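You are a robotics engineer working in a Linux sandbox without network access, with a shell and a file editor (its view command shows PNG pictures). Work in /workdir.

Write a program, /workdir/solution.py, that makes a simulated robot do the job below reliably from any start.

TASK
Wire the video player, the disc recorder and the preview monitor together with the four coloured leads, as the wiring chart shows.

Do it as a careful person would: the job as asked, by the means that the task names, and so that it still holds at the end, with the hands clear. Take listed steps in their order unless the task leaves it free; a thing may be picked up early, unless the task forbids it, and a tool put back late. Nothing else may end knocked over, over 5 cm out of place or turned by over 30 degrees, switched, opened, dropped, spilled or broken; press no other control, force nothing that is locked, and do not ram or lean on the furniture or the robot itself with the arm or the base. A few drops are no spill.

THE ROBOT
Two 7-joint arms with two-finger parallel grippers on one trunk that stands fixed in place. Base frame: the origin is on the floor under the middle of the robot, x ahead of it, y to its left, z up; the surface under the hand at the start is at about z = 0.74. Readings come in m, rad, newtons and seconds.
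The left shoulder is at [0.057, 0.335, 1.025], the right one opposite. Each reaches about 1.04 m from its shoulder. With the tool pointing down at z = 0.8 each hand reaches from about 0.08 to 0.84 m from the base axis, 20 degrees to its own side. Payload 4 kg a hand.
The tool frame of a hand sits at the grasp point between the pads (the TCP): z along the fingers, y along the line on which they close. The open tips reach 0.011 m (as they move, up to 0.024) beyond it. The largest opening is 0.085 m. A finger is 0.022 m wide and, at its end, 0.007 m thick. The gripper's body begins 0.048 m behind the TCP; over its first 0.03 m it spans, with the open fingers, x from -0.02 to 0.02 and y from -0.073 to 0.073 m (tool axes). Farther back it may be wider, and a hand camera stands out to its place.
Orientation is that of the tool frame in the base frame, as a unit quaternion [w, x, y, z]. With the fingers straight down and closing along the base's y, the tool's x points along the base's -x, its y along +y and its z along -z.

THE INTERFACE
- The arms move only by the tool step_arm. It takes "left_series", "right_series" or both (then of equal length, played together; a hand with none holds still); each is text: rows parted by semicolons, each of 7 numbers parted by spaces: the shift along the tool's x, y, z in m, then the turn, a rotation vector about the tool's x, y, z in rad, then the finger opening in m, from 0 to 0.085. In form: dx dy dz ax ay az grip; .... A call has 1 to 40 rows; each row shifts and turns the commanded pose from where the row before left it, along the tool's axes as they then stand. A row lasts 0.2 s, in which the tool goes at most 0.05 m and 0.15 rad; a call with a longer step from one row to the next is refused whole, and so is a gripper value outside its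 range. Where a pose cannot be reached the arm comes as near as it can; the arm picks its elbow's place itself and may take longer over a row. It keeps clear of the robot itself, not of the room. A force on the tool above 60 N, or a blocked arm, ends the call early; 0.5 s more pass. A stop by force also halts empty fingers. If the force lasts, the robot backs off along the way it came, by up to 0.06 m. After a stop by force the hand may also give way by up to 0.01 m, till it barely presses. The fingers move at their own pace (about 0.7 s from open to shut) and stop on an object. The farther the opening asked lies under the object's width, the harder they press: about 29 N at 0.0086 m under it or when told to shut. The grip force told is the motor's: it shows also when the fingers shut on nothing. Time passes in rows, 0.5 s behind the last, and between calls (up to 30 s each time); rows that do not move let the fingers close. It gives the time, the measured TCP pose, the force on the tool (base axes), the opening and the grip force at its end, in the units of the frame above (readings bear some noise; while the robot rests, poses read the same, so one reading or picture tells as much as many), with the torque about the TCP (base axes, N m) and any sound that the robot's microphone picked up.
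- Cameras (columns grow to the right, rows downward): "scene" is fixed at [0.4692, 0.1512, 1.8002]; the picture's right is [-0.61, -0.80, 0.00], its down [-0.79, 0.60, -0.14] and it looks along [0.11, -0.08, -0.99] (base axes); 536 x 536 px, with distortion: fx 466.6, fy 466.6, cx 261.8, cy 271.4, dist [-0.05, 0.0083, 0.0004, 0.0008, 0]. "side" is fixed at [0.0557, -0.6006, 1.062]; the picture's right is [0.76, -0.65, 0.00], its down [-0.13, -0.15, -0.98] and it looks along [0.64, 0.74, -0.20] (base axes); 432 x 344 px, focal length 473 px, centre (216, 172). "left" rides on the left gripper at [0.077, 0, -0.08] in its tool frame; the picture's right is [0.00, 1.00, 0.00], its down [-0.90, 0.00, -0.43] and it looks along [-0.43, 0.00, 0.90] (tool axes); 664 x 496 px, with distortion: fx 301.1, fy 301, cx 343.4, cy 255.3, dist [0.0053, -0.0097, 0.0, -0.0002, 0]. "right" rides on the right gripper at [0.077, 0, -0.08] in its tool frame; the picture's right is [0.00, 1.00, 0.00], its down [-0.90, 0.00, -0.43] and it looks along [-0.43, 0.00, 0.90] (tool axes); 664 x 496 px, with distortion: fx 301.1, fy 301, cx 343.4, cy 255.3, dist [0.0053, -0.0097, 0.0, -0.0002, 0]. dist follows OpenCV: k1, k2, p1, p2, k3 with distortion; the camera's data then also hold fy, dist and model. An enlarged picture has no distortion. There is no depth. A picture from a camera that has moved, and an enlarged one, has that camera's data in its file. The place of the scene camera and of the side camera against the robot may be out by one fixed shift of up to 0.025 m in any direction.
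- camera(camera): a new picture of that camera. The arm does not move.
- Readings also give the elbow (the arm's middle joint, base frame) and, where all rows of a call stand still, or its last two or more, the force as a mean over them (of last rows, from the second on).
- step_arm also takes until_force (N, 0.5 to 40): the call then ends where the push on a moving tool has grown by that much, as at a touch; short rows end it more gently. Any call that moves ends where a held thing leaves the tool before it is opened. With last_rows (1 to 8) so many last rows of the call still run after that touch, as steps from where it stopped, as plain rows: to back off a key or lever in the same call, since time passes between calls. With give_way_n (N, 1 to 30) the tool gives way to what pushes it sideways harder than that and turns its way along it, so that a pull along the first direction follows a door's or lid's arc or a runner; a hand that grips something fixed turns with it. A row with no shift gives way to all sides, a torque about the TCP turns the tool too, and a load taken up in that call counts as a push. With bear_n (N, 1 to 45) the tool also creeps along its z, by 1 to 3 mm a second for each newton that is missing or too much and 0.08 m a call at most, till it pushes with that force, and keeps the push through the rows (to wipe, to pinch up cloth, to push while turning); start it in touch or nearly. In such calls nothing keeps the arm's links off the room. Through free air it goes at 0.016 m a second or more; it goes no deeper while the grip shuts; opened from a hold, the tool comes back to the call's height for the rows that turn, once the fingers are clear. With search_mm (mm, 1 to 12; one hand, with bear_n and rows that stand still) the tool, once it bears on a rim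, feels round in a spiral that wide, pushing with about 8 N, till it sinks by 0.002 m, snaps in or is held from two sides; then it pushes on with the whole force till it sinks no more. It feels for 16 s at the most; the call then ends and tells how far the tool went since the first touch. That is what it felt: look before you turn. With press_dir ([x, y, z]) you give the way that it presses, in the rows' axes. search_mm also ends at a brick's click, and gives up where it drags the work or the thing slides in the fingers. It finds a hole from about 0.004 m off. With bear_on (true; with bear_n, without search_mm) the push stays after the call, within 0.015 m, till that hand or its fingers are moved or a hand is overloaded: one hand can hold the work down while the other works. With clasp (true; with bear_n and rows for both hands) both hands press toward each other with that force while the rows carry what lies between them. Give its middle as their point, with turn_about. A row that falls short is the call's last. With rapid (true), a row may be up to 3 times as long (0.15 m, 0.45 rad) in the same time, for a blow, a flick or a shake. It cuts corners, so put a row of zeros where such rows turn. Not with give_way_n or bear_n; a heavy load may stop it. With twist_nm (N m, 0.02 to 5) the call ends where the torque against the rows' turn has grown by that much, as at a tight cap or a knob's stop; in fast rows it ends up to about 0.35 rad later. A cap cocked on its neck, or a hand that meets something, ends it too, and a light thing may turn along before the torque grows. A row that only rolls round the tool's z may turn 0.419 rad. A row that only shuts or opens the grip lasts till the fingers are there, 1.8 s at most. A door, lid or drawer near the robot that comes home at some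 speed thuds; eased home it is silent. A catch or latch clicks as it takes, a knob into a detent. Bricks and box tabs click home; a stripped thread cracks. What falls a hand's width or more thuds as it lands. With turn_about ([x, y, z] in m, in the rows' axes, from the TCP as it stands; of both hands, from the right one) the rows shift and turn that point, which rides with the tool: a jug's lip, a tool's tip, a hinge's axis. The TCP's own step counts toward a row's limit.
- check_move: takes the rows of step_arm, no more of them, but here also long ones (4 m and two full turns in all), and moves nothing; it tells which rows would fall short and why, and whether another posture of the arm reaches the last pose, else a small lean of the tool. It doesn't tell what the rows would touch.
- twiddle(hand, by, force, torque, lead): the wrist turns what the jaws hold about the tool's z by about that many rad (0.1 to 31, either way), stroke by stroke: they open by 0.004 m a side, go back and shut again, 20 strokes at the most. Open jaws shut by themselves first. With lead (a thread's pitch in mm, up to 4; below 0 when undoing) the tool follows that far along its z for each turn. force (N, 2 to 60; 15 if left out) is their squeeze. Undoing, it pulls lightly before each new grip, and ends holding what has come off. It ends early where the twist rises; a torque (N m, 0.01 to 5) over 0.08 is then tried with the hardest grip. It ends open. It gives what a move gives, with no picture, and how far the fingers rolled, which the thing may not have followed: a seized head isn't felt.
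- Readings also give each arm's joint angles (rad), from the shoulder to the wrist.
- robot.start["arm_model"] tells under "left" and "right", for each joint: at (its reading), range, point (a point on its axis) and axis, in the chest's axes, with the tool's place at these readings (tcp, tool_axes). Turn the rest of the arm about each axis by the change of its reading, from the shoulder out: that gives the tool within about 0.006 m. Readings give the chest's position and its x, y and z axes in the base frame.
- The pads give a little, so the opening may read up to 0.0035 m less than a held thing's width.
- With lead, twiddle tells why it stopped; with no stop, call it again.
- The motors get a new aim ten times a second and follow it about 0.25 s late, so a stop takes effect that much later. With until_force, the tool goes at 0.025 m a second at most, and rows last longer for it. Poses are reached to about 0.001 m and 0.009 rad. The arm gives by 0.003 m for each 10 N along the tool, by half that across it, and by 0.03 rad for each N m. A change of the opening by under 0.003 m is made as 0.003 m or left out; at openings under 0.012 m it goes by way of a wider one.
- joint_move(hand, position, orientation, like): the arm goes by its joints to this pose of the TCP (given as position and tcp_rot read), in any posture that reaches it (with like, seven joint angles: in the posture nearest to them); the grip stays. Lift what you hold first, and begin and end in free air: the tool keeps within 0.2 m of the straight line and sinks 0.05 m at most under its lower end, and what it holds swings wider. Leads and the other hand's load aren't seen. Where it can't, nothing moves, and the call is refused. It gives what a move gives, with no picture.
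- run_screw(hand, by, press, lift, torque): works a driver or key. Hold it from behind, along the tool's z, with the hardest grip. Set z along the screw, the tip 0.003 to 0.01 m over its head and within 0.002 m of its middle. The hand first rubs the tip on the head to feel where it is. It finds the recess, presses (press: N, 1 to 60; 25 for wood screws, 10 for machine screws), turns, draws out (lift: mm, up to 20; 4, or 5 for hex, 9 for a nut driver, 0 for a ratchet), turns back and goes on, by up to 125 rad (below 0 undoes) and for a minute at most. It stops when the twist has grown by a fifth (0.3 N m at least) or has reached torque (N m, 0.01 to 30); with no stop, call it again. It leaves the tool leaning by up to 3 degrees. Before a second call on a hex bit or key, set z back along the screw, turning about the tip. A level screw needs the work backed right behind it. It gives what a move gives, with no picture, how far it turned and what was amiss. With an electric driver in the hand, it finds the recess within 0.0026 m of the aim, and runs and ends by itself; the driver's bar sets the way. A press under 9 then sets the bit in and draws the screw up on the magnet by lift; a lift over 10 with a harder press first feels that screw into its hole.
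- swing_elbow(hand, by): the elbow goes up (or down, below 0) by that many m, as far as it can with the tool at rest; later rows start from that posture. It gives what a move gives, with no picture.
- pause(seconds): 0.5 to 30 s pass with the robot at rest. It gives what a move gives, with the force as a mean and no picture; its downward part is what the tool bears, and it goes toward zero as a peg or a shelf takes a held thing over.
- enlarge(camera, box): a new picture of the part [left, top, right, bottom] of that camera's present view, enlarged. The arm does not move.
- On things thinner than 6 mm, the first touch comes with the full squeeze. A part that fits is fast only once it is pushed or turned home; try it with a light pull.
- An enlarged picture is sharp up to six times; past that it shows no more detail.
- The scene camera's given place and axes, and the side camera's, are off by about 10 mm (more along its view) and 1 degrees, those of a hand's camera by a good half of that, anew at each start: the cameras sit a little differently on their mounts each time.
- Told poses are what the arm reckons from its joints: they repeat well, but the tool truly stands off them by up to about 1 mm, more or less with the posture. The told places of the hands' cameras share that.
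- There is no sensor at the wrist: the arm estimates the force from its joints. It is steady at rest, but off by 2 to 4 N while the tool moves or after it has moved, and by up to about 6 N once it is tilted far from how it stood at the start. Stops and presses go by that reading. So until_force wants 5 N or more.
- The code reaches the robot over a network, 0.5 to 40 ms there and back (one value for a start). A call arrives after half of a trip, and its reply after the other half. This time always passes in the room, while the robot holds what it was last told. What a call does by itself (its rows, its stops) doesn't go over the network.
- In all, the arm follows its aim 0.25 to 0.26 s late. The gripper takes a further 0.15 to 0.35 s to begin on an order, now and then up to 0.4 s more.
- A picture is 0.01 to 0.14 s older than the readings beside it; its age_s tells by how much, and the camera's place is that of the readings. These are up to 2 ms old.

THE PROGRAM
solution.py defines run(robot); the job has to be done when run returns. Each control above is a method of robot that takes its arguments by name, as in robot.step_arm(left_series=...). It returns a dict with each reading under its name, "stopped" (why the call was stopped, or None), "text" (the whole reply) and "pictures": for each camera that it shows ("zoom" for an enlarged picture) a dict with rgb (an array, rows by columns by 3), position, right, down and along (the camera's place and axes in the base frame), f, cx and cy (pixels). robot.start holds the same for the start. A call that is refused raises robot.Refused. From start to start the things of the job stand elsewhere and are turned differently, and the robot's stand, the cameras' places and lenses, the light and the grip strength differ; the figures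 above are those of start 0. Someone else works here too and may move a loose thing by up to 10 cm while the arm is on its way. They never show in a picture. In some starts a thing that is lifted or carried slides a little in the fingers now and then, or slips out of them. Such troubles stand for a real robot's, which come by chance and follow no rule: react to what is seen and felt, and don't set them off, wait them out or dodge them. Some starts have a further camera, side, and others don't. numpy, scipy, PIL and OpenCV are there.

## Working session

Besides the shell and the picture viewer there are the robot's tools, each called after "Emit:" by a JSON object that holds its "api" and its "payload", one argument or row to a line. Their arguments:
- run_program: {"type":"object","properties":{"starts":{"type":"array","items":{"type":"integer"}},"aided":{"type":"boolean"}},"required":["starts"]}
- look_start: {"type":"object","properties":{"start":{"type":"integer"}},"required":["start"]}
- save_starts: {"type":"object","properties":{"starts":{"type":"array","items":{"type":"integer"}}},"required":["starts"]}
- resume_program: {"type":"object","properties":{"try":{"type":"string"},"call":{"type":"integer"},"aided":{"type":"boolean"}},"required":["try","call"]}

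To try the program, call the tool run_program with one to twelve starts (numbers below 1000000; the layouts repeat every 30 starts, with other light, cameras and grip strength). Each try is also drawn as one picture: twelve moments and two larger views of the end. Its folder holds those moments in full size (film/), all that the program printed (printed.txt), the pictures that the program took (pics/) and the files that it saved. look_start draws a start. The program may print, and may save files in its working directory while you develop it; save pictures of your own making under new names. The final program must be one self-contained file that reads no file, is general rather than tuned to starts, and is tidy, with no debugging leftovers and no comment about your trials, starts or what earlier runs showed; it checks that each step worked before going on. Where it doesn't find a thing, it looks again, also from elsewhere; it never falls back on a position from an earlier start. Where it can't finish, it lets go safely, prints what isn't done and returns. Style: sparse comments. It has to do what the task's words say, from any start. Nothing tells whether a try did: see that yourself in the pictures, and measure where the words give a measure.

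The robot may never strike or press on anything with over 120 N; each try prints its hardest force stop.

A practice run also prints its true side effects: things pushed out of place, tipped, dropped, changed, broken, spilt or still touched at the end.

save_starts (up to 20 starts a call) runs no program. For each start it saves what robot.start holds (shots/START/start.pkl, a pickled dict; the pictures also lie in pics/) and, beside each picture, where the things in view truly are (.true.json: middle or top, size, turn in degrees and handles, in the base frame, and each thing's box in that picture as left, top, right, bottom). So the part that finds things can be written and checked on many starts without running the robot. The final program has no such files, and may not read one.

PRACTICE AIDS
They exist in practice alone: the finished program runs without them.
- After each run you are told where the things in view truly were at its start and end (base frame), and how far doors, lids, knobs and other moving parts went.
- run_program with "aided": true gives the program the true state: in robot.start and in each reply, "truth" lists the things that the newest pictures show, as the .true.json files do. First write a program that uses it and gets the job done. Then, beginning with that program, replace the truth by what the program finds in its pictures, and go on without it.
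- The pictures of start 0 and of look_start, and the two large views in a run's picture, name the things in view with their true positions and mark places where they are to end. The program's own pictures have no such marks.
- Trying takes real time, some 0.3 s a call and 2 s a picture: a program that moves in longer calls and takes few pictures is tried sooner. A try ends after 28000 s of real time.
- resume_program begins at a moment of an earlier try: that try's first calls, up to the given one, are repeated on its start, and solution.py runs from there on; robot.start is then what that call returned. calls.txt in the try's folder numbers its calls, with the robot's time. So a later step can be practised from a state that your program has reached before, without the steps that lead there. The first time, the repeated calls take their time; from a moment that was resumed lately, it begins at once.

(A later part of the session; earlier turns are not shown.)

```bash
cd /workdir && cat src/e_job.py dev/shim.py dev/build.sh
```

```text
PARKING = (0.36, 0.45, 1.08)
HOME_GAP = 0.002


class Job:
    def __init__(self, robot):
        self.arms = [Arm(robot, side) for side in ("left", "right")]
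        self.bench = Bench(self.arms)
        self.last_place = np.array([0.5, 0.0, TABLE_Z])

    # Getting about

    def travel(self, arm, pose):
        arm.go(*self.bench.route(arm, pose))

    def park(self, arm):
        pose = Pose(np.array(PARKING) * [1, arm.sign, 1], 0, 0.1)
        if not arm.parked:
            stopped = arm.move(*self.bench.route(arm, pose))
            if (stopped or abs(arm.reading("joint angles")[6] - POSTURE[6]) > 1) and arm.pose.position[2] > 0.95:
                arm.take_posture(pose)
            arm.parked = np.linalg.norm(arm.pose.position - pose.position) < 0.05

    def use(self, arm):
        for other in self.arms:
            if other is not arm:
                self.park(other)
                if not other.parked:
                    raise Setback(f"the {other.side} hand cannot make room")

    def bring(self, *poses):
        """Takes the hand that suits best to one of the poses, each given as a function of the arm."""
        options = [(arm.strain(pose(arm)) + 0.3 * arm.parked + 0.2 * rank, arm, pose(arm))
                   for arm in self.bench.arms for rank, pose in enumerate(poses)]
        for cost, arm, pose in sorted(options, key=lambda option: option[0]):
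            if cost < 2.5 and self.bench.clearance(pose) > 0.003:
                self.use(arm)
                if arm.reaches(self.bench.route(arm, pose)):
                    self.travel(arm, pose)
                    return arm
        return None

    # The units

    def find_units(self):
        sightings = []
        for bearing, ahead, aside, height in ((0, 0.40, 0.22, 1.05), (0.7, 0.43, 0.08, 1.10), (-0.7, 0.43, 0.08, 1.10),
                                              (0, 0.46, 0.30, 1.08), (0.35, 0.40, 0.15, 1.08), (-0.35, 0.40, 0.15, 1.08)):
            for arm in self.arms:
                if bearing * arm.sign >= 0:
                    self.use(arm)
                    place = turn(UP * bearing) @ [ahead, arm.sign * aside, height]
                    arm.move(*self.bench.route(arm, Pose(place, bearing, 0.52)))
                    for left in (0, 140, 280, 420):
                        view = arm.picture([left, 130, left + 244, 312])
                        places = [(ring.kind, ring_place(ring), view.origin) for ring in find_rings(view)]
                        sightings += [place for place in places if place[1] is not None]
            units = arrange_units(sightings)
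            if units:
                self.bench.units = units
                return
        raise Setback("the three units were not found")

    def calibrate(self, arm):
        """Finds how the camera sits on the hand, from several views of one panel."""
        decks = [self.bench.units[name] for name in ("recorder", "player")]
        rounds = [(unit, [arm.facing(unit.sockets().mean(0), unit.yaw + yaw, tilt, 0.25)
                          for yaw, tilt in ((0, 0.3), (0.4, 0.45), (0, 0.75), (-0.4, 0.45))]) for unit in decks]
        for unit, poses in sorted(rounds, key=lambda pair: sum(map(arm.strain, pair[1]))):
            poses = [pose for pose in poses if arm.strain(pose) < 1.6]
            sights = []
            for pose in poses if len(poses) >= 3 else ():
                self.use(arm)
                if arm.reaches(self.bench.route(arm, pose)):
                    self.travel(arm, pose)
                    sights.append(rings_of(unit, arm.look_at(unit.sockets(), 0.025)))
            if sum(len(rings) >= 2 for rings in sights) >= 3:
                unit, error, miss = fit_unit(unit, sum(sights, []), arm.mount_error)
                if miss < 0.0005:
                    self.bench.units[unit.name], arm.mount_error = unit, error
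                    return True
        return False

    def locate(self, arm, name, points):
        """Measures a unit anew from where the hand is; gives the sockets that were seen empty."""
        unit = self.bench.units[name]
        rings = rings_of(unit, arm.look_at(points, 0.022))
        if rings:
            unit, _, miss = fit_unit(unit, rings)
            if miss < 0.0004:
                self.bench.units[name] = unit
                return [(name, *ring.kind) for ring in rings]
        return []

    def measure_units(self):
        for name in ("player", "recorder", "monitor"):
            unit = self.bench.units[name]
            arm = self.bring(*(lambda arm, tilt=tilt: arm.facing(unit.sockets().mean(0), unit.yaw, tilt, 0.27, 0.1)
                               for tilt in (0.5, 0.75)))
            if not arm or not self.locate(arm, name, unit.sockets()):
                raise Setback(f"the {name}'s sockets were not seen")

    # Choosing

    def survey(self, colours):
        """Looks over the table in front of the units until the loose plugs of these colours are found."""
        bench, plans, sightings = self.bench, [], []
        wanted = {colour: len(bench.open_sockets(colour)) for colour in colours}
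        units = sorted(bench.units.values(), key=lambda unit: np.linalg.norm(unit.origin - self.last_place))
        for back, lefts in ((0.15, [137]), (0.24, [0, 274])):
            for unit in units:
                spot = unit.origin - back * heading(unit.yaw) + (TABLE_Z - SOCKET_Z) * UP
                arm = self.bring(*(lambda arm, tilt=tilt: arm.facing(spot, unit.yaw, tilt, 0.42, 0.3) for tilt in (0, 0.3)))
                for left in lefts if arm else ():
                    plans.append(Plan(arm.picture([left, 14, left + 390, 305]), bench.hidden()))
                sightings = []
                for colour, count in wanted.items():
                    found = [(match - 0.2 * np.linalg.norm((plug.centre - plan.viewpoint)[:2]), plug, plan)
                             for plan in plans for match, plug in plan.plugs(colour)]
                    sightings += [Sighting(plug, plan) for _, plug, plan in distinct(found)[:count]]
                if len(sightings) == sum(wanted.values()):
                    return sightings, plans
        return sightings, plans

    def choose(self, sightings, plans, roundabout, limit=np.inf):
        bench = self.bench
        for move in bench.moves(sightings, plans, roundabout)[:16]:
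            if move.cost > limit:
                break
            self.use(move.arm)
            hover = move.grasp.shifted(HOVER * UP)
            above = bench.look_pose(move.release, move.socket) if move.socket else move.release.shifted(0.04 * UP)
            if move.arm.reaches([*bench.route(move.arm, hover), move.grasp, hover, above, move.release]):
                return move
        return None

    def next_move(self):
        bench = self.bench
        begun = [colour for colour in WIRING if len(bench.open_sockets(colour)) == 1]
        if begun:
            seen = self.survey(begun)
            move = self.choose(*seen, False, 1.2) or self.choose(*seen, True, 4.0)
            if move:
                return move
        seen = self.survey([colour for colour in WIRING if bench.open_sockets(colour)])
        return self.choose(*seen, False, 4.2) or self.choose(*seen, True)

    # Handling a plug

    def sight_plug(self, arm, plug):
        """Measures a plug on the table from close by."""
        view = arm.look_at(plug.centre, 0.05)
        guesses = [found for _, found in Plan(view, self.bench.hidden()).plugs(plug.colour)
                   if np.linalg.norm(found.centre - plug.centre) < 0.015]
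        fits = [fit_plug(view, guess, [0.004, 0.004, 0.0007, 0.008, 0.15]) for guess in [*guesses, plug]]
        found, quality = max(fits, key=lambda fit: fit[1])
        if quality < 0.5 or abs(wrap(found.yaw - plug.yaw)) > 0.3:
            raise Setback(f"the {plug.colour} plug is not where it was")
        found.centre[2] = TABLE_Z + PLUG_RADIUS + max(0, found.centre[2] - TABLE_Z - PLUG_RADIUS - 0.002)
        return found

    def sight_cord(self, arm, place):
        offsets = np.arange(-0.008, 0.0081, 0.0005)
        plan = Plan(arm.look_at(place.centre, 0.05), self.bench.hidden())
        cover = plan.covers(place.colour, place.centre + offsets[:, None] * place.axes[:, 1])
        if cover.sum() < 4:
            raise Setback(f"the {place.colour} cord is not where it was")
        return place.moved(np.array([0, np.average(offsets, weights=cover), 0, 0, 0]))

    def take(self, arm, plug, grasp, widths=(0.0085, 0.0135)):
        """Comes down on the plug and grips it; gives it in the tool's frame."""
        arm.go(grasp.shifted(0.02 * UP), stride=0.025)
        if arm.move(grasp, stride=0.004, until_force=7):
            if arm.pose.position[2] > grasp.position[2] + 0.0035:
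                raise Setback(f"something lies under the fingers at the {plug.colour} lead")
            arm.go(arm.pose.shifted(0.0005 * UP))
        width = arm.set_grip(0.0)
        if not widths[0] < width < widths[1]:
            arm.set_grip(OPENING)
            raise Setback(f"the fingers shut on {1000 * width:.1f} mm instead of the {plug.colour} lead")
        held = plug.relative_to(*arm.measured())
        held = held.moved(np.array([0, 0, 0, 0, -np.arcsin(held.axes[1, 0]) * np.sign(held.axes[1, 1])]))
        held.centre[1] = 0
        return held

    def pick(self, move):
        arm = move.arm
        arm.grip = OPENING
        self.travel(arm, move.grasp.shifted(HOVER * UP))
        if move.by_cord:
            place = self.sight_cord(arm, move.plug)
            return self.take(arm, place, carrying(move.grasp, move.plug, place), (0.0012, 0.005))
        plug = self.sight_plug(arm, move.plug)
        return self.take(arm, plug, carrying(move.grasp, move.plug, plug))

    def recheck(self, arm, held):
        """Measures how the plug sits in the fingers now; gives it with the quality of the fit."""
        view = arm.look_at(held.carried(*arm.measured()).point(np.array([[-0.03], [0.03]])), 0.012)
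        expected = held.carried(view.tool_position, view.tool_axes)
        between_pads = (-0.0125, 0.0105)
        fits = [fit_plug(view, expected, [0.0015, 0.002, 0.001, 0.008, 0.01], between_pads)]
        if fits[0][1] < 0.75:
            for along, pitch in product((-0.004, 0, 0.004), (-0.15, 0, 0.15)):
                found, quality = fit_plug(view, expected, [0.003, 0.002, 0.002, 0.1, 0.01], between_pads,
                                          (along, 0, 0, pitch, 0))
                fits.append((found, quality - 0.1))
        found, quality = max(fits, key=lambda fit: fit[1])
        return found.relative_to(view.tool_position, view.tool_axes), quality

    def lined_up(self, held, socket, depth):
        """The pose that has the held plug in line with the socket and its tip so far in."""
        unit, axis = self.bench.units[socket[0]], held.axes[:, 0]
        target = unit.socket(socket[1:]) + depth * heading(unit.yaw)
        return Pose.placing(held.point(TIP), target, unit.yaw - np.arcsin(axis[1]), np.arctan2(axis[2], -axis[0]))

    def tip_offset(self, arm, held, socket):
        """Where the held plug's tip is from the socket: inwards, to the left and up."""
        unit = self.bench.units[socket[0]]
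        return (held.carried(*arm.measured()).point(TIP) - unit.socket(socket[1:])) @ turn(UP * unit.yaw)

    def aim_at(self, arm, held, socket):
        """Brings the plug above its socket and measures both; gives the plug as it is held."""
        bench = self.bench
        unit, seat_pose = bench.units[socket[0]], self.lined_up(held, socket, TIP - SEAT)
        self.travel(arm, bench.look_pose(seat_pose, socket).shifted(-0.08 * heading(unit.yaw)))
        found, quality = self.recheck(arm, held)
        if quality < 0.45 or np.linalg.norm(found.point(TIP) - held.point(TIP)) > 0.007:
            raise Setback(f"the {held.colour} plug has slid in the fingers")
        near = unit.sockets()[np.linalg.norm(unit.sockets() - unit.socket(socket[1:]), axis=1) < 0.085]
        for side in (1, -1):
            arm.go(bench.look_pose(seat_pose, socket, side))
            if socket in self.locate(arm, unit.name, near):
                later, quality = self.recheck(arm, found)
                return later if quality > 0.75 else found
        raise Setback(f"the {unit.name}'s socket is not where it was")

    def enter(self, arm, held, socket):
        """Feels the pin into the hole."""
        frame, trim = turn(UP * self.bench.units[socket[0]].yaw), np.zeros(3)
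        arm.go(self.lined_up(held, socket, -0.026).shifted(0.05 * UP), stride=0.02)
        for depth, stride, gain in ((-0.024, 0.02, 0.8), (-0.015, 0.005, 0.8), (-0.007, 0.005, 0.5)):
            arm.go(self.lined_up(held, socket, depth).shifted(trim), stride=stride)
            trim -= gain * frame[:, 1:] @ self.tip_offset(arm, held, socket)[1:]
        for left, up in ((0, 0), (0, 0.002), (0, -0.002), (0.002, 0), (-0.002, 0)):
            shift = trim + frame @ [0, left, up]
            if left or up:
                arm.go(arm.pose.shifted(-0.005 * frame[:, 0]), self.lined_up(held, socket, -0.006).shifted(shift), stride=0.005)
            rest = arm.reading("ft_force")
            arm.move(self.lined_up(held, socket, 0.009).shifted(shift), stride=0.002, slack=0.02, until_force=10)
            if self.tip_offset(arm, held, socket)[0] > 0.0035:
                return rest
        raise Setback(f"the {held.colour} plug does not find its socket")

    def push_home(self, arm, held, socket, rest):
        """Pushes in small steps that give way sideways, rocking the plug if it binds, until it snaps."""
        frame = turn(UP * self.bench.units[socket[0]].yaw)
        arm.heard = ""
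        for _ in range(14):
            force = (arm.reading("ft_force") - rest) @ frame
            if "snap" in arm.heard and force[0] < -8 or force[0] < -21:
                break
            if self.tip_offset(arm, held, socket)[0] > TIP - SEAT + 0.005:
                break
            pose = arm.pose.shifted(frame @ [0.002, *0.0004 * force[1:].clip(-4, 4)])
            pin = held.point(TIP - 0.007)
            rocking = [Pose.placing(pin, pose.position + pose.axes @ pin, pose.yaw + yaw, pose.tilt + tilt)
                       for yaw, tilt in ((0, 0.04), (0.025, 0), (0, -0.04), (-0.025, 0), (0, 0)) if force[0] < -14]
            if arm.move(pose, *rocking, slack=0.03):
                break
        arm.move(Pose(arm.measured()[0], arm.pose.yaw, arm.pose.tilt), stride=0.005, slack=0.03)
        arm.set_grip(OPENING)
        arm.go(arm.pose.shifted(frame @ [-0.006, 0, 0.02]), arm.pose.shifted(frame @ [-0.02, 0, HOVER]), stride=0.02)

    def sight_seat(self, arm, socket, colour):
        """The plug in the socket and how far it is from home, or None if no plug is seen there."""
        seat = self.bench.seat(socket, colour)
        view = arm.look_at(seat.centre, 0.035)
        fits = []
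        for aside, out in product((0, 0.003, -0.003), (0, 0.005, 0.009)):
            guess = seat.moved(np.array([-out, aside, 0, 0, 0]))
            fits.append(fit_plug(view, guess, [0.003, 0.003, 0.001, 0.008, 0.03], (0.008, 1)))
            if fits[-1][1] > 0.85:
                break
        plug, quality = max(fits, key=lambda fit: fit[1])
        return (plug, seat_gap(view, plug)) if quality > 0.5 else None

    def secure(self, arm, socket, colour):
        """Looks at the socket and pushes its plug home if it stands out; notes whether there is one."""
        bench = self.bench
        for attempt in range(4):
            bench.seated.pop(socket, None)
            seen = self.sight_seat(arm, socket, colour)
            if not seen:
                return False
            plug, gap = seen
            bench.seated[socket] = colour
            if gap < HOME_GAP or attempt == 3:
                return gap < HOME_GAP
            grasp = grasp_of(plug, arm.pose.tilt)
            arm.grip = OPENING
            arm.go(grasp.shifted(0.04 * UP))
            held = self.take(arm, plug, grasp)
            self.push_home(arm, held, socket, arm.reading("ft_force"))

    def perform(self, move):
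        arm = move.arm
        self.last_place = move.plug.centre
        self.bench.tried.append((move.plug.colour, move.plug.centre, move.kind))
        held = self.pick(move)
        if move.socket:
            held = self.aim_at(arm, held, move.socket)
            self.push_home(arm, held, move.socket, self.enter(arm, held, move.socket))
            self.secure(arm, move.socket, held.colour)
            return
        if move.by_cord:
            arm.move(arm.pose.shifted(0.01 * UP), move.release, stride=0.005, until_force=6)
        else:
            self.travel(arm, move.release.shifted(0.02 * UP))
            arm.move(move.release, stride=0.005, until_force=7)
        arm.set_grip(OPENING)
        arm.go(arm.pose.shifted(HOVER * UP))

    def let_go(self):
        """Lays down whatever a hand still holds, clear of the panels, and lifts the hand."""
        for arm in self.arms:
            if arm.grip == 0:
                if arm.reading("grip_width") > 0.002 and arm.pose.position[2] > TABLE_Z + 0.04:
                    unit = min(self.bench.units.values(), key=lambda unit: unit.distance(arm.pose.position))
                    back = arm.pose.shifted(-max(0, 0.13 - unit.distance(arm.pose.position)) * heading(unit.yaw))
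                    arm.move(back, stride=0.02)
                    arm.move(arm.pose.shifted((TABLE_Z + 0.032 - arm.pose.position[2]) * UP), stride=0.005, until_force=7)
                arm.set_grip(OPENING)
            if arm.pose.position[2] < TABLE_Z + 0.09:
                arm.move(arm.pose.shifted(HOVER * UP), stride=0.02)

    # The whole job

    def inspect(self):
        """Goes over all seated plugs; gives the sockets that are not rightly filled."""
        bench, good = self.bench, []
        for socket, colour in sorted(bench.seated.items(), key=lambda item: -bench.seat(*item).centre[1]):
            unit = bench.units[socket[0]]
            hover = grasp_of(bench.seat(socket, colour), 0.45).shifted(HOVER * UP - 0.02 * heading(unit.yaw))
            arm = self.bring(lambda arm: hover)
            if arm and self.secure(arm, socket, colour):
                good.append(socket)
        return [socket for sockets in WIRING.values() for socket in sockets if socket not in good]

    def work(self):
        for arm in sorted(self.arms, key=lambda arm: -arm.sign * arm.pose.position[1]):
            self.park(arm)
        self.find_units()
        self.bench.arms = [arm for arm in self.arms[::-1] if self.calibrate(arm)]
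        self.measure_units()
        for _ in range(20):
            try:
                move = self.next_move() if len(self.bench.seated) < 2 * len(WIRING) else None
                if move:
                    self.perform(move)
                elif not self.inspect():
                    break
            except Setback as setback:
                print("Trying again:", setback)
                self.let_go()
        for arm in self.arms:
            self.park(arm)


def run(robot):
    Job(robot).work()


# ---- development shim
import pickle, time, sys, traceback, builtins
LOG = []; _F = open('notes.txt', 'w'); _T0 = time.time(); _S = dict(clock=0, calls=0, truth=[])
np.set_printoptions(suppress=True, linewidth=200, precision=4)
def note(*a):
    builtins.print(f"[{_S['calls']:3d} {_S['clock']:5.0f}s]", *a, file=_F, flush=True)
def print(*a):
    note('PRINT', *a); builtins.print(*a)
def mm(v): return np.round(np.asarray(v, float) * 1e3, 1)
def dg(v): return np.round(np.degrees(v), 1)
class _Robot:
    def __init__(s, r): s._r = r; s.start = r.start; s.Refused = r.Refused
    def __getattr__(s, n):
        f = getattr(s._r, n)
        def g(**k):
            _S['calls'] += 1
            try: r = f(**k)
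            except s.Refused as e:
                note('REFUSED', n, e); raise
            _S['clock'] = r.get('clock', _S['clock']); _S['reply'] = r
            if n == 'check_move' and 'fall short' in r['text']: note('  check', list(k)[0], r['text'][:230].replace('\n', ' '))
            if n != 'check_move' and (r.get('stopped') or 'heard' in r['text']):
                (r.get('stopped') or 'heard: snap' not in r['text']) and note('  ', n, 'stopped:', str(r.get('stopped'))[:90], [l for l in r['text'].splitlines() if l.startswith('heard')])
            for side in ('left', 'right'):
                if side + '_elbow' in r and r[side + '_elbow'][2] < 1.0: note('LOW ELBOW', side, r[side + '_elbow'])
            return r
        return g
def _logged(self, box):
    reply = self.robot.enlarge(camera=self.side, box=[int(v) for v in box])
    p = reply["pictures"]["zoom"]
    view = View(p, self)
    f = sys._getframe(1)
    if f.f_code.co_name == 'look_at': f = f.f_back
    LOG.append(dict(tag=f.f_code.co_name, side=self.side, mount=self.mount_error.copy(), truth=reply.get('truth'), call=_S['calls'],
                    told={k: np.array(p[k]) for k in ('position', 'right', 'down', 'along')},
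                    cam=(self.camera_position, self.camera_axes), box=list(box), notes={},
                    units={k: (u.origin, u.yaw) for k, u in _S['job'].bench.units.items()}, seated=dict(_S['job'].bench.seated)))
    _S['truth'] = reply.get('truth') or []
    return view
Arm.picture = _logged
def _true(plug):
    T = [t for t in _S['truth'] if t['name'].startswith(plug.colour) and 'plug' in t['name']]
    if not T: return ''
    t = min(T, key=lambda t: np.linalg.norm(plug.centre - t['centre']))
    return f"err {mm((plug.centre - t['centre']) @ plug.axes)} tilt {t['tilt']}"
def _wrap(owner, name, after=None, before=None):
    f = owner[name] if isinstance(owner, dict) else getattr(owner, name)
    def g(*a, **k):
        if before: before(*a, **k)
        r = f(*a, **k)
        if after: after(r, *a, **k)
        return r
    if isinstance(owner, dict): owner[name] = g
    else: setattr(owner, name, g)
def _held(h): return None if h is None else f"c {mm(h.centre)} tilt {dg(np.arctan2(h.axes[2,0], -h.axes[0,0]))} yaw {dg(h.axes[1,0])}"
def _fit(r, view, plug, spread, *a):
    LOG[-1]['notes'].setdefault('fits', []).append((plug.colour, plug.centre, plug.axes, r[0].centre, r[0].axes, r[1]))
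def _bestfit():
    fits = LOG[-1]['notes'].get('fits')
    if not fits: return ''
    b = max(fits, key=lambda f: f[5]); return f"q {b[5]:.2f}/{len(fits)} " + _true(Plug(b[0], b[3], b[4]))
_wrap(globals(), 'fit_plug', _fit)
_wrap(globals(), 'fit_unit', lambda r, u, rings, *a: note('  unit', u.name, len(rings), 'rings; moved', mm((r[0].origin - u.origin) @ turn(UP * u.yaw)), dg(r[0].yaw - u.yaw), 'z', mm(r[0].origin[2]), 'miss', mm(r[2]), *([dg(r[1][:3]), mm(r[1][3:])] if len(r[1]) else [])))
_wrap(Job, 'survey', lambda r, s, c: note('survey', len(r[1]), 'views:', ' '.join(f"{x.plug.colour[0]}({x.plug.centre[0]:.2f},{x.plug.centre[1]:.2f},{np.degrees(x.plug.yaw):.0f},c{clutter(x.plug,[x.plan]):.1f})" for x in r[0])))
_wrap(Job, 'perform', None, lambda s, m: note('MOVE', m.arm.side, m.plug.colour, m.plug.centre[:2].round(2), dg(m.plug.yaw), 'tilt', dg(m.grasp.tilt), '->', m.socket or ('drag' if m.by_cord else 'relay', m.release.position[:2].round(2), dg(m.release.yaw)), f'cost {m.cost:.2f}'))
_wrap(Job, 'pick', lambda r, s, m: note('  picked', _held(r), 'w', mm(m.arm.reading('grip_width')), 'F', m.arm.reading('grip_force'), m.arm.reading('ft_force').round(0), _bestfit()))
_wrap(Job, 'recheck', lambda r, s, a, h: note('  held  ', _held(r[0]), 'w', mm(a.reading('grip_width')), _bestfit()))
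_TIPS = []
_wrap(Job, 'tip_offset', lambda r, s, a, h, k: _TIPS.append((r, a.reading('ft_force') @ turn(UP * s.bench.units[k[0]].yaw), 'snap' in a.heard)))
def _entered(r, s, a, h, k):
    note('  enter', *[mm(t[0]) for t in _TIPS[2:]], 'F', (_TIPS[-1][1] - _TIPS[2][1]).round(1)); _TIPS.clear()
_wrap(Job, 'enter', _entered, lambda *a: _TIPS.clear())
def _pushed(r, s, a, h, k, rest):
    f0 = rest @ turn(UP * s.bench.units[k[0]].yaw)
    note('  push', ' '.join(f"{t[0][0]*1e3:.1f}/{f0[0]-t[1][0]:.0f}{'*'*t[2]}" for t in _TIPS), 'side', (_TIPS[-1][1] - f0)[1:].round(1) if _TIPS else '', 'SNAP' if 'snap' in a.heard else 'NO SNAP'); _TIPS.clear()
_wrap(Job, 'push_home', _pushed)
_wrap(Job, 'sight_seat', lambda r, s, a, k, c: note('  gap', *k, None if r is None else mm(r[1]), _bestfit()))
_init = Job.__init__
def _init2(s, robot): _S['job'] = s; _init(s, robot)
Job.__init__ = _init2
_run = run
def run(robot):
    try: _run(_Robot(robot))
    except Exception: note(traceback.format_exc()); raise
    finally:
        note('END seated', len(_S['job'].bench.seated), f'real {time.time() - _T0:.0f}s')
        pickle.dump(dict(views=LOG), open('log.pkl', 'wb'))
#!/bin/sh
cd /workdir
if [ "$1" = final ]; then cat src/[a-e]_*.py > solution.py; else cat src/[a-e]_*.py dev/shim.py $1 > solution.py; fi
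python -m py_compile solution.py && wc -l solution.py
```

```bash
cd /workdir && ls runs | tail -5; cat runs/014_start15/notes.txt | cut -c1-220
```

```text
011_start15
012_start15
013_start15
014_start13
014_start15
[ 26    38s]   unit recorder 24 rings; moved [-9.6 -6.  -0.4] -0.8 z 779.6 miss 0.2 [ 0.4  0.  -0.6] [-1.7 -2.5  8.6]
[ 40    54s]   unit recorder 24 rings; moved [1.6 0.  0.3] 0.0 z 779.9 miss 0.2 [-0.  -0.4  0.4] [-7.5 -3.9  5.1]
[ 43    56s]   unit player 6 rings; moved [ -4.8 -12.5  -0.7] -0.9 z 779.3 miss 0.1
[ 46    59s]   unit recorder 6 rings; moved [-0.  -0.   0.3] 0.1 z 780.2 miss 0.1
[ 49    62s]   unit monitor 2 rings; moved [-11.6  -0.6   0.5] -0.7 z 780.5 miss 0.0
[ 60    75s] survey 3 views: y(0.46,0.04,-10,c0.0) y(0.47,0.12,-10,c0.0) w(0.52,0.34,-25,c0.0) w(0.56,0.42,-25,c0.0) r(0.53,0.03,25,c0.0) r(0.57,-0.05,25,c0.0) b(0.58,-0.20,20,c0.0) b(0.55,-0.11,20,c0.0)
[ 61    75s] MOVE left red [0.53 0.03] 25.0 tilt 22.0 -> ('player', 'out', 'red') cost 3.70
[ 66    84s]   picked c [-1.6  0.  23.9] tilt 22.1 yaw 0.0 w 12.5 F 43.0 [-0.  0.  0.] q 1.00/2 err [ 3.6 -1.5  0.1] tilt 90
[ 68    86s]   held   c [-1.1 -0.4 24.2] tilt 22.1 yaw -0.0 w 12.5 q 0.83/1 err [ 3.2 -0.7 -1.4] tilt 90
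[ 70    87s]   unit player 2 rings; moved [ 1.8 -0.1  0.8] -0.1 z 780.1 miss 0.1
[ 71    87s]   held   c [-1.2 -0.4 24.3] tilt 22.1 yaw -0.0 w 12.5 q 0.83/1 err [ 2.8  0.  -1.3] tilt 90
[ 76    93s]   enter [-7.4  0.6 -0.1] [ 6.2  0.5 -0.6] F [-3.7  0.5 -0.3]
[ 84   101s]   push 6.2/4 7.1/8 7.6/10 8.0/12 8.7/15 side [1.4 1.7] SNAP
[ 85   101s]   gap player out red 0.1 q 1.00/1 err [ 3.1 -0.1 -0.2] tilt 90
[ 88   104s] survey 1 views: r(0.54,-0.01,-65,c0.0)
[ 90   107s] MOVE right red [ 0.54 -0.01] -65.0 tilt 22.0 -> ('recorder', 'in', 'red') cost 0.15
[ 95   116s]   picked c [-2.   0.  24.2] tilt 22.3 yaw 0.0 w 12.5 F 42.4 [-0. -1.  1.] q 1.00/2 err [ 0.4 -0.4  0.1] tilt 90
[ 97   119s]   held   c [-1.4 -0.1 24.6] tilt 22.3 yaw 0.0 w 12.5 q 0.89/1 err [ 1.4  0.2 -0.3] tilt 90
[ 99   120s]   unit recorder 4 rings; moved [-1.3 -0.1 -0. ] -0.1 z 780.2 miss 0.1
[100   120s]   held   c [-1.5 -0.1 24.7] tilt 22.3 yaw 0.1 w 12.5 q 0.89/1 err [ 1.7  0.3 -0.4] tilt 90
[105   126s]   enter [-7.4  0.  -0.5] [ 7.1  0.6 -1.1] F [-2.3  1.1  0.2]
[115   136s]   push 7.1/2 7.8/5 8.2/7 8.8/9 9.2/12 9.6/13 9.8/14 side [-0.7  1.4] SNAP
[116   136s]   gap recorder in red -0.8 q 0.96/1 err [1.  0.3 0.1] tilt 89
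[126   145s] survey 3 views: y(0.46,0.09,10,c0.0) y(0.47,0.13,-10,c2.0) w(0.52,0.34,-25,c0.0) w(0.56,0.42,-25,c0.0) b(0.58,-0.20,20,c0.0) b(0.55,-0.11,20,c0.0)
[128   147s] MOVE right blue [ 0.58 -0.2 ] 20.0 tilt 28.0 -> ('monitor', 'in', 'yellow') cost 3.16
[133   154s]   picked c [-2.5  0.  24.5] tilt 28.1 yaw 0.0 w 12.5 F 42.9 [ 1. -2.  1.] q 1.00/2 err [ 1.2 -1.   0.1] tilt 90
[135   156s]   held   c [-1.9 -0.2 25. ] tilt 28.1 yaw -0.3 w 12.5 q 0.88/1 err [ 1.1 -0.4 -0.4] tilt 90
[137   158s]   unit monitor 2 rings; moved [-1.7  0.3 -1.2] -0.1 z 779.3 miss 0.1
[138   158s]   held   c [-2.  -0.2 25.2] tilt 28.1 yaw -0.4 w 12.5 q 0.82/1 err [ 1.8  0.6 -1.1] tilt 90
[143   164s]   enter [-7.1  0.   0.5] [ 6.9 -0.3 -0.3] F [-5.2 -0.7  1.8]
[151   172s]   push 6.9/5 7.4/7 8.0/10 8.4/12 9.1/15 side [-1.5  2. ] SNAP
[152   172s]   gap monitor in yellow -0.1 q 1.00/1 err [ 1.  -0.4 -0.8] tilt 90
[155   174s] survey 1 views: b(0.55,-0.10,35,c0.0)
[156   174s] MOVE right blue [ 0.55 -0.1 ] 35.0 tilt 22.0 -> ('recorder', 'out', 'yellow') cost 0.16
[161   180s]   picked c [-2.4  0.  23.2] tilt 22.0 yaw 0.0 w 12.5 F 42.7 [ 1. -2.  1.] q 1.00/2 err [1.3 0.1 0.1] tilt 90
[163   183s]   held   c [-2.  -0.1 23.7] tilt 22.0 yaw 0.4 w 12.5 q 0.91/1 err [ 0.8  0.1 -0.1] tilt 90
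[165   184s]   unit recorder 3 rings; moved [ 0.9 -0.3 -1.2] 0.1 z 778.9 miss 0.1
[166   184s]   held   c [-2.4 -0.  24.2] tilt 22.0 yaw 0.5 w 12.5 q 0.88/10 err [ 1.2 -0.  -1.1] tilt 90
[171   190s]   enter [-6.8 -0.4 -0.2] [ 7.1  0.3 -0. ] F [-5.5  0.4  0.2]
[179   198s]   push 7.1/6 7.7/9 8.2/11 8.6/13 9.0/14 side [-1.6  2.3] SNAP
[180   198s]   gap recorder out yellow -0.0 q 1.00/1 err [ 1.1 -0.6 -1.2] tilt 90
[190   208s] survey 3 views: y(0.46,0.09,10,c0.0) y(0.47,0.13,-15,c2.0) w(0.52,0.34,-25,c0.0) w(0.55,0.42,-25,c0.0)
[191   208s] MOVE left white [0.52 0.34] -25.0 tilt 22.0 -> ('recorder', 'in', 'white') cost 3.85
[196   214s]   picked c [-2.   0.  24.1] tilt 22.1 yaw -0.0 w 12.5 F 42.7 [-1.  0.  0.] q 1.00/2 err [1.6 0.7 0.1] tilt 90
[198   217s]   held   c [-2.3 -0.5 24.5] tilt 22.1 yaw -0.1 w 12.5 q 0.89/1 err [ 1.7 -0.8  0.2] tilt 90
[200   218s]   unit recorder 2 rings; moved [1.5 0.9 0.1] -0.0 z 779.0 miss 0.0
[201   218s]   held   c [-2.5 -0.5 24.3] tilt 22.1 yaw -0.2 w 12.5 q 0.62/10 err [ 2.6 -0.   0.2] tilt 90
[206   224s]   enter [-7.3  0.2  0.7] [ 6.3 -0.2  0.1] F [-3.7  0.1  1.7]
[215   233s]   push 6.3/4 7.1/6 7.6/8 8.0/9 8.5/12 9.3/15 side [0.5 1.6] SNAP
[216   233s]   gap recorder in white 0.4 q 0.99/1 err [ 3.3  0.7 -0.9] tilt 91
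[219   236s] survey 1 views: w(0.51,0.34,55,c0.0)
[220   236s] MOVE left white [0.51 0.34] 55.0 tilt 22.0 -> ('player', 'out', 'white') cost 1.19
[225   242s]   picked c [-2.3  0.  24.7] tilt 21.9 yaw 0.0 w 12.0 F 42.7 [-1. -1.  1.] q 1.00/2 err [ 3.  -0.9  0.1] tilt 90
[227   245s]   held   c [-1.9 -0.4 24.9] tilt 21.9 yaw 0.2 w 12.0 q 0.42/10 err [ 3.   0.1 -0.4] tilt 90
[227   245s] PRINT Trying again: the white plug has slid in the fingers
[234   255s] survey 1 views: w(0.53,0.31,40,c0.0)
[235   255s] MOVE left white [0.53 0.31] 40.0 tilt 22.0 -> ('player', 'out', 'white') cost 0.17
[240   263s]   picked c [-4.2  0.  24.8] tilt 21.8 yaw 0.0 w 12.0 F 42.4 [-0.  0. -0.] q 1.00/2 err [ 3.8 -1.2  0.1] tilt 90
[242   265s]   held   c [-3.4 -0.4 25. ] tilt 21.8 yaw 0.1 w 12.0 q 0.46/10 err [ 3.2 -0.3 -0.8] tilt 90
[242   265s] PRINT Trying again: the white plug has slid in the fingers
[249   275s] survey 1 views: w(0.53,0.31,40,c0.0)
[250   275s] MOVE left white [0.53 0.31] 40.0 tilt 5.0 -> ('relay', array([0.54, 0.32]), np.float64(7.0)) cost 1.91
[255   282s]   picked c [-3.   0.  21.1] tilt 5.0 yaw 0.0 w 12.0 F 43.1 [-1.  0. -1.] q 1.00/2 err [ 2.5 -1.   0.1] tilt 90
[262   290s] survey 1 views: w(0.54,0.33,35,c0.0)
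[263   290s] MOVE left white [0.54 0.33] 35.0 tilt 22.0 -> ('player', 'out', 'white') cost 0.15
[268   296s]   picked c [-2.5  0.  24.8] tilt 21.8 yaw -0.0 w 12.0 F 43.0 [-2.  0. -0.] q 1.00/2 err [ 2.7 -0.5  0.1] tilt 90
[270   298s]   held   c [-2.1 -0.4 24.9] tilt 21.8 yaw 0.1 w 12.0 q 0.44/10 err [ 2.9 -0.1 -0.3] tilt 90
[270   298s] PRINT Trying again: the white plug has slid in the fingers
[277   309s] survey 1 views: w(0.53,0.31,40,c0.0)
[279   311s] MOVE right white [0.53 0.31] 40.0 tilt 22.0 -> ('relay', array([0.52, 0.16]), np.float64(7.0)) cost 3.10
[284   321s]   picked c [-1.8  0.  22.4] tilt 21.9 yaw 0.0 w 12.0 F 42.7 [ 2. -2.  3.] q 1.00/2 err [ 1.4 -0.5  0.1] tilt 90
[292   333s] survey 1 views: w(0.53,0.16,-5,c0.0)
[293   333s] MOVE left white [0.53 0.16] -5.0 tilt 22.0 -> ('player', 'out', 'white') cost 0.22
[298   339s]   picked c [-3.2  0.  24.7] tilt 21.9 yaw -0.0 w 12.5 F 43.1 [-0.  2. -2.] q 0.96/2 err [ 2.3 -0.1 -0.9] tilt 88
[300   341s]   held   c [-3.5 -0.4 24.8] tilt 21.9 yaw -0.0 w 12.5 q 0.44/10 err [ 3.1 -0.3 -0.3] tilt 88
[300   341s] PRINT Trying again: the white plug has slid in the fingers
[310   355s] survey 2 views: w(0.53,0.31,40,c0.0)
[316   361s] survey 2 views: y(0.47,0.07,5,c0.0) y(0.47,0.13,-10,c2.0) w(0.53,0.31,40,c0.0)
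[317   361s] MOVE left white [0.53 0.31] 40.0 tilt 22.0 -> ('player', 'out', 'white') cost 4.17
[322   367s]   picked c [-4.6  0.  25. ] tilt 21.9 yaw -0.0 w 12.5 F 42.7 [-1. -0.  0.] q 1.00/2 err [ 3.5 -0.7  0.1] tilt 90
[324   369s]   held   c [-3.8 -0.4 25.3] tilt 21.9 yaw -0.0 w 12.5 q 0.46/10 err [ 2.7 -0.5 -0.6] tilt 90
[324   369s] PRINT Trying again: the white plug has slid in the fingers
[331   380s] survey 1 views: w(0.53,0.31,40,c0.0)
[337   384s] survey 2 views: y(0.46,0.07,0,c0.0) y(0.47,0.13,-10,c2.0) w(0.53,0.31,40,c0.0)
[338   384s] MOVE left white [0.49 0.28] 42.0 tilt 2.9 -> ('drag', array([0.45, 0.24]), np.float64(41.2)) cost 5.49
[343   392s]   picked c [-4.9  0.  18.6] tilt 2.8 yaw 0.0 w 2.9 F 42.8 [-0.  0. -0.] 
[349   400s] survey 1 views: w(0.49,0.28,45,c0.0)
[350   400s] MOVE left white [0.49 0.28] 45.0 tilt 22.0 -> ('player', 'out', 'white') cost 1.24
[355   407s]   picked c [-5.3  0.  26.6] tilt 22.3 yaw 0.0 w 12.5 F 43.3 [ 0. -0. -1.] q 1.00/2 err [ 2.8 -1.1  0.1] tilt 90
[357   409s]   held   c [-5.2 -0.4 26.6] tilt 22.2 yaw 0.2 w 12.5 q 0.58/10 err [ 2.7  0.3 -1.1] tilt 90
[359   410s]   unit player 1 rings; moved [-0.1  1.8 -0.2] 0.0 z 779.9 miss 0.0
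[360   410s]   held   c [-5.5 -0.3 26.8] tilt 22.2 yaw 0.2 w 12.5 q 0.53/10 err [ 3.  -0.1 -0.3] tilt 90
[369   423s]    step_arm stopped: stopped in row 8 (left hand): the force on the tool changed by as much as was asked; the c []
[371   426s]    step_arm stopped: stopped in row 6 (left hand): the force on the tool changed by as much as was asked; the c []
[373   429s]    step_arm stopped: stopped in row 8 (left hand): the force on the tool changed by as much as was asked; the c []
[373   429s]   enter [-10.6   0.3   0.6] [ 2.5 -1.2 -0.7] [ 2.2 -1.   0.2] [-1.7 -0.3 -2.7] [-1.6  4.3 -0.3] [ 4.3 -1.  -0.2] F [ 2.3 -1.9 -0.2]
[383   439s]   push 4.3/-1 4.5/3 5.7/5 6.3/8 6.6/10 7.3/12 7.9/15 side [-0.8  2.5] SNAP
[384   439s]   gap player out white -0.3 q 0.85/9 err [2.7 0.2 0.2] tilt 90
[390   444s] survey 2 views: y(0.47,0.07,5,c0.0) y(0.47,0.13,-15,c2.0)
[391   444s] MOVE left yellow [0.47 0.07] 5.0 tilt 22.0 -> ('recorder', 'in', 'yellow') cost 5.81
[396   451s]   picked c [-3.2  0.  24.2] tilt 21.9 yaw -0.0 w 12.5 F 42.4 [-0.  1. -3.] q 1.00/2 err [ 2.2 -0.8  0.1] tilt 90
[398   453s]   held   c [-3.3 -0.4 24.6] tilt 21.9 yaw 0.2 w 12.5 q 0.93/1 err [ 2.3 -1.  -0.3] tilt 90
[400   454s]   unit recorder 1 rings; moved [ 1.5  0.6 -0.1] -0.0 z 778.9 miss 0.0
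[401   454s]   held   c [-3.5 -0.4 24.8] tilt 22.0 yaw 0.2 w 12.5 q 0.88/1 err [ 2.9  0.3 -1.1] tilt 90
[406   460s]   enter [-8.3 -0.5  0.1] [ 5.8 -0.7  0.2] F [-5.6  0.   2.7]
[415   468s]   push 5.8/6 6.3/7 6.9/10 7.3/12 7.9/14 11.7/8* side [-0.1 -0.7] SNAP
[416   468s]   gap recorder in yellow 0.3 q 0.98/1 err [ 3.5  0.8 -1.2] tilt 90
[419   470s] survey 1 views: y(0.48,0.12,-50,c2.0)
[422   471s] survey 1 views: y(0.48,0.12,-50,c2.0)
[423   471s] MOVE left yellow [0.48 0.12] -50.0 tilt 22.0 -> ('player', 'out', 'yellow') cost 5.87
[427   477s]    step_arm stopped: stopped in row 5 (left hand): the force on the tool changed by as much as was asked; the c []
[427   477s] PRINT Trying again: something lies under the fingers at the yellow lead
[431   481s] survey 1 views: y(0.48,0.12,-60,c2.0)
[434   482s] survey 1 views: y(0.48,0.12,-55,c2.0)
[436   487s] MOVE right yellow [0.42 0.18] -19.0 tilt 2.9 -> ('drag', array([0.36, 0.11]), np.float64(4.2)) cost 6.79
[441   496s]   picked c [ 1.7  0.  18.3] tilt 3.0 yaw 0.0 w 3.2 F 43.0 [ 1. -0.  4.] 
[447   505s] survey 1 views: y(0.46,0.13,5,c0.3)
[449   508s] MOVE left yellow [0.46 0.13] 5.0 tilt 22.0 -> ('player', 'out', 'yellow') cost 0.86
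[454   517s]   picked c [-2.4  0.  23.8] tilt 21.8 yaw 0.0 w 12.5 F 42.4 [-1.  0. -1.] q 1.00/2 err [ 2.7 -1.2  0.1] tilt 90
[456   520s]   held   c [-2.5 -0.4 24. ] tilt 21.9 yaw 0.2 w 12.5 q 0.89/1 err [ 2.5 -0.2 -0.5] tilt 90
[458   521s]   unit player 2 rings; moved [-1.5 -0.6 -0.3] -0.1 z 779.6 miss 0.0
[459   521s]   held   c [-2.7 -0.4 24.1] tilt 21.9 yaw 0.1 w 12.5 q 0.89/1 err [ 2.5  0.3 -0.5] tilt 90
[464   528s]   enter [-6.5  0.  -0.9] [ 7.3 -0.2 -0.5] F [-3.2  0.2 -0.6]
[472   535s]   push 7.3/3 8.1/6 8.6/9 9.0/10 9.6/14 side [-0.1  1. ] SNAP
[473   535s]   gap player out yellow 0.5 q 1.00/1 err [ 2.4  0.6 -0.7] tilt 91
[476   536s]   gap player out yellow 0.7 q 1.00/1 err [ 2.5 -0.2 -0.7] tilt 91
[479   537s]   gap player out white 0.2 q 0.85/9 err [ 2.2 -0.6  0.3] tilt 90
[482   539s]   gap player out red 0.3 q 1.00/1 err [ 3.3 -0.1 -0.6] tilt 90
[485   540s]   gap recorder in yellow 0.4 q 0.96/1 err [ 3.6  0.5 -1.2] tilt 90
[488   541s]   gap recorder in white 0.5 q 0.97/1 err [ 3.7 -0.5 -1. ] tilt 90
[491   542s]   gap recorder in red 0.4 q 0.96/1 err [ 3.8 -0.3 -1.2] tilt 90
[494   544s]   gap recorder out yellow 0.6 q 0.99/1 err [ 2.7 -0.8 -1.4] tilt 90
[498   551s]   gap monitor in yellow 0.1 q 1.00/1 err [ 1.1  0.1 -0.8] tilt 90
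[499   554s] END seated 8 real 307s
```

```bash
cd /workdir && cat dev/show.py dev/load.py; grep -E "push|gap|MOVE|PRINT|END|held" runs/014_start13/notes.txt | cut -c1-200
```

```text
# usage: show.py run cols scale sel [crop]   sel: tag or call numbers
import sys; sys.path.insert(0,'/workdir/dev')
from load import *; from mont import mont
N=src('a_base','b_units','c_plugs'); globals().update({k:v for k,v in N.items() if not k.startswith('__')})
ims=[]
for run in sys.argv[1].split(','):
  L,V=load('runs/'+run); sel=sys.argv[4].split(',')
  for v in V:
    if v.log['tag'] in sel or str(v.log['call']) in sel:
        im=v.rgb.copy(); fits=v.log['notes'].get('fits'); txt=f"{v.log['call']} {v.log['tag']}"
        if fits and 'raw' not in sel:
            b=max(fits,key=lambda f:f[5]); f=Plug(b[0],b[3],b[4]); loc=outline(v,f)[0]; txt+=f' {b[5]:.2f}'
            for x in v.project(f.centre+loc@f.axes.T): cv2.circle(im,tuple(int(a) for a in np.round(x*16)),20,(0,255,0),-1,cv2.LINE_AA,4)
        if len(sys.argv)>5: im=np.ascontiguousarray(im[:,182:482])
        cv2.putText(im,txt,(5,25),0,0.8,(255,0,255),2); ims.append(im)
mont(ims[:24],int(sys.argv[2]),'dev/v.png',float(sys.argv[3]))
import sys, json, pickle, glob, types, numpy as np, cv2
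NS={}
def src(*names):
    exec('\n'.join(open(f'/workdir/src/{n}.py').read() for n in names), NS); return NS
def load(run):
    L=pickle.load(open(f'{run}/log.pkl','rb'))
    files=sorted(glob.glob(f'{run}/pics/*_zoom.png'),key=lambda f:int(f.split('/')[-1].split('_')[0]))
    views=[]
    for f,v in zip(files,L['views']):
        p=json.load(open(f[:-4]+'.json')); p['rgb']=cv2.imread(f)[...,::-1].copy()
        if 'told' in v: p.update(v['told'])
        arm=types.SimpleNamespace(camera_position=v['cam'][0],camera_axes=v['cam'][1],mount_error=v['mount'])
        w=NS['View'](p,arm); w.log=v; w.file=f; views.append(w)
    return L,views
[ 55    59s] MOVE left yellow [0.56 0.1 ] -10.0 tilt 22.0 -> ('player', 'out', 'yellow') cost 3.20
[ 62    69s]   held   c [-2.6  1.7 23.3] tilt 22.0 yaw 0.2 w 12.4 q 0.88/1 err [ 0.8  1.8 -0.8] tilt 90
[ 65    70s]   held   c [-2.8  1.7 23.4] tilt 22.0 yaw 0.2 w 12.4 q 0.93/1 err [ 1.4  2.3 -0.3] tilt 90
[ 80    87s]   push 6.7/7 7.1/9 7.7/11 8.5/14 8.9/16 side [0.6 2.1] SNAP
[ 81    87s]   gap player out yellow 0.2 q 0.99/1 err [ 2.2  2.2 -1. ] tilt 90
[ 86    92s] MOVE right yellow [0.54 0.01] -40.0 tilt 22.0 -> ('recorder', 'in', 'yellow') cost 0.15
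[ 93   103s]   held   c [-2.1  1.3 23.9] tilt 22.4 yaw 0.0 w 11.9 q 0.96/1 err [ 2.   1.2 -0.8] tilt 90
[ 96   104s]   held   c [-2.1  1.4 24. ] tilt 22.4 yaw 0.0 w 11.9 q 0.91/1 err [ 1.9  1.  -0.9] tilt 90
[110   118s]   push 6.1/3 6.9/5 7.3/7 7.8/9 8.3/11 8.6/13 side [-1.8  1.6] SNAP
[111   118s]   gap recorder in yellow 0.4 q 0.99/1 err [ 2.   0.9 -1. ] tilt 90
[115   120s] MOVE right blue [ 0.53 -0.09] 0.0 tilt 22.0 -> ('recorder', 'out', 'yellow') cost 3.62
[122   128s]   held   c [-2.4  1.3 23.5] tilt 22.0 yaw 0.1 w 12.4 q 0.88/1 err [ 1.9  1.2 -0.3] tilt 90
[125   129s]   held   c [-2.5  1.3 23.6] tilt 22.0 yaw 0.1 w 12.4 q 0.85/1 err [ 1.6  1.2 -0.5] tilt 90
[140   144s]   push 5.2/4 8.4/3 8.9/6 9.4/8 10.1/10 10.5/12 11.0/14 side [0.1 1. ] SNAP
[141   144s]   gap recorder out yellow -0.0 q 0.99/1 err [ 1.3  0.7 -0.3] tilt 90
[145   146s] MOVE right blue [ 0.54 -0.19] -30.0 tilt 28.0 -> ('monitor', 'in', 'yellow') cost 0.20
[152   154s]   held   c [-1.9  1.3 25.1] tilt 28.3 yaw -0.7 w 12.4 q 0.90/1 err [2.1 0.7 0. ] tilt 91
[155   156s]   held   c [-2.   1.3 25.2] tilt 28.3 yaw -0.9 w 12.4 q 0.88/1 err [ 1.4  1.4 -0.6] tilt 91
[168   170s]   push 6.3/3 6.6/6 6.8/9 7.0/11 7.2/14 side [0.5 2.2] SNAP
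[169   170s]   gap monitor in yellow 0.6 q 1.00/1 err [ 1.7  1.  -0.6] tilt 91
[175   177s] MOVE left white [0.49 0.15] 0.0 tilt 22.0 -> ('player', 'out', 'white') cost 3.91
[182   186s]   held   c [-2.8  1.6 22.8] tilt 22.3 yaw -0.2 w 12.4 q 0.54/10 err [1.4 2.4 0.2] tilt 90
[185   187s]   held   c [-2.4  1.6 23.4] tilt 22.3 yaw -0.6 w 12.4 q 0.56/10 err [1.5 1.8 0.2] tilt 90
[200   204s]   push 6.5/5 7.0/8 7.7/10 8.4/13 9.0/16 side [1.4 2.9] SNAP
[201   204s]   gap player out white 0.7 q 0.84/9 err [ 1.1  2.2 -0.6] tilt 91
[206   209s] MOVE right white [0.54 0.11] -5.0 tilt 22.0 -> ('recorder', 'in', 'white') cost 0.32
[213   219s]   held   c [-2.5  1.3 23.4] tilt 22.1 yaw -0.1 w 12.4 q 0.87/1 err [ 2.1  0.9 -1.1] tilt 90
[216   220s]   held   c [-3.2  1.3 22.4] tilt 15.5 yaw -0.1 w 12.4 q 0.46/10 err [1.7 0.7 0.9] tilt 90
[229   234s]   push 6.4/4 7.1/7 7.6/10 8.0/12 9.0/14 side [-1.2  2.8] SNAP
[230   234s]   gap recorder in white 0.6 q 1.00/1 err [ 2.   0.7 -1.5] tilt 91
[239   243s] MOVE left red [ 0.58 -0.04] -10.0 tilt 22.0 -> ('player', 'out', 'red') cost 3.85
[246   251s]   held   c [-1.1  1.6 22.9] tilt 22.5 yaw 0.1 w 12.4 q 0.84/1 err [ 1.4  1.4 -0.7] tilt 91
[249   252s]   held   c [-1.3  1.6 23.1] tilt 22.6 yaw 0.1 w 12.4 q 0.84/1 err [ 1.   1.7 -0.9] tilt 91
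[263   269s]   push 6.3/8 7.2/10 7.8/13 8.0/15 side [2.8 0.6] SNAP
[264   269s]   gap player out red 0.7 q 1.00/1 err [ 1.6  1.2 -1.3] tilt 91
[269   276s] MOVE right red [ 0.53 -0.07] -55.0 tilt 22.0 -> ('recorder', 'in', 'red') cost 0.17
[276   286s]   held   c [ 0.9  1.4 22.5] tilt 22.2 yaw -0.7 w 12.4 q 0.78/1 err [ 1.6  1.2 -0.8] tilt 90
[279   287s]   held   c [ 1.   1.3 22.6] tilt 22.2 yaw -1.0 w 12.4 q 0.85/1 err [ 2.   0.8 -0.5] tilt 90
[293   302s]   push 6.1/7 6.6/8 7.0/11 7.5/13 side [-1.3  1. ] SNAP
[294   302s]   gap recorder in red 0.8 q 1.00/1 err [ 2.4  0.8 -1.9] tilt 90
[299   308s]   gap player out yellow 0.6 q 0.99/1 err [ 2.4  2.1 -1.2] tilt 90
[302   310s]   gap player out white 0.6 q 0.84/9 err [ 1.7  2.1 -1.3] tilt 91
[305   311s]   gap player out red 0.7 q 1.00/1 err [ 1.4  1.4 -1.4] tilt 91
[308   313s]   gap recorder in yellow 0.6 q 0.97/1 err [ 2.7  1.6 -1.8] tilt 90
[311   314s]   gap recorder in white 0.7 q 0.98/1 err [ 2.4  2.  -1.8] tilt 91
[314   315s]   gap recorder in red 1.0 q 0.98/1 err [ 2.6  1.3 -1.8] tilt 90
[317   316s]   gap recorder out yellow 0.8 q 1.00/1 err [ 3.1  1.6 -1.9] tilt 90
[321   324s]   gap monitor in yellow 0.6 q 1.00/1 err [ 1.6  1.  -0.6] tilt 91
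[323   326s] END seated 8 real 200s
```

```bash
cd /workdir && python dev/show.py 014_start15 4 1.3 227,242,300,357,raw crop && cp dev/v.png dev/v1.png && python dev/show.py 014_start15 4 1.3 227,242,300,357 crop
```

```text
(no output)
```

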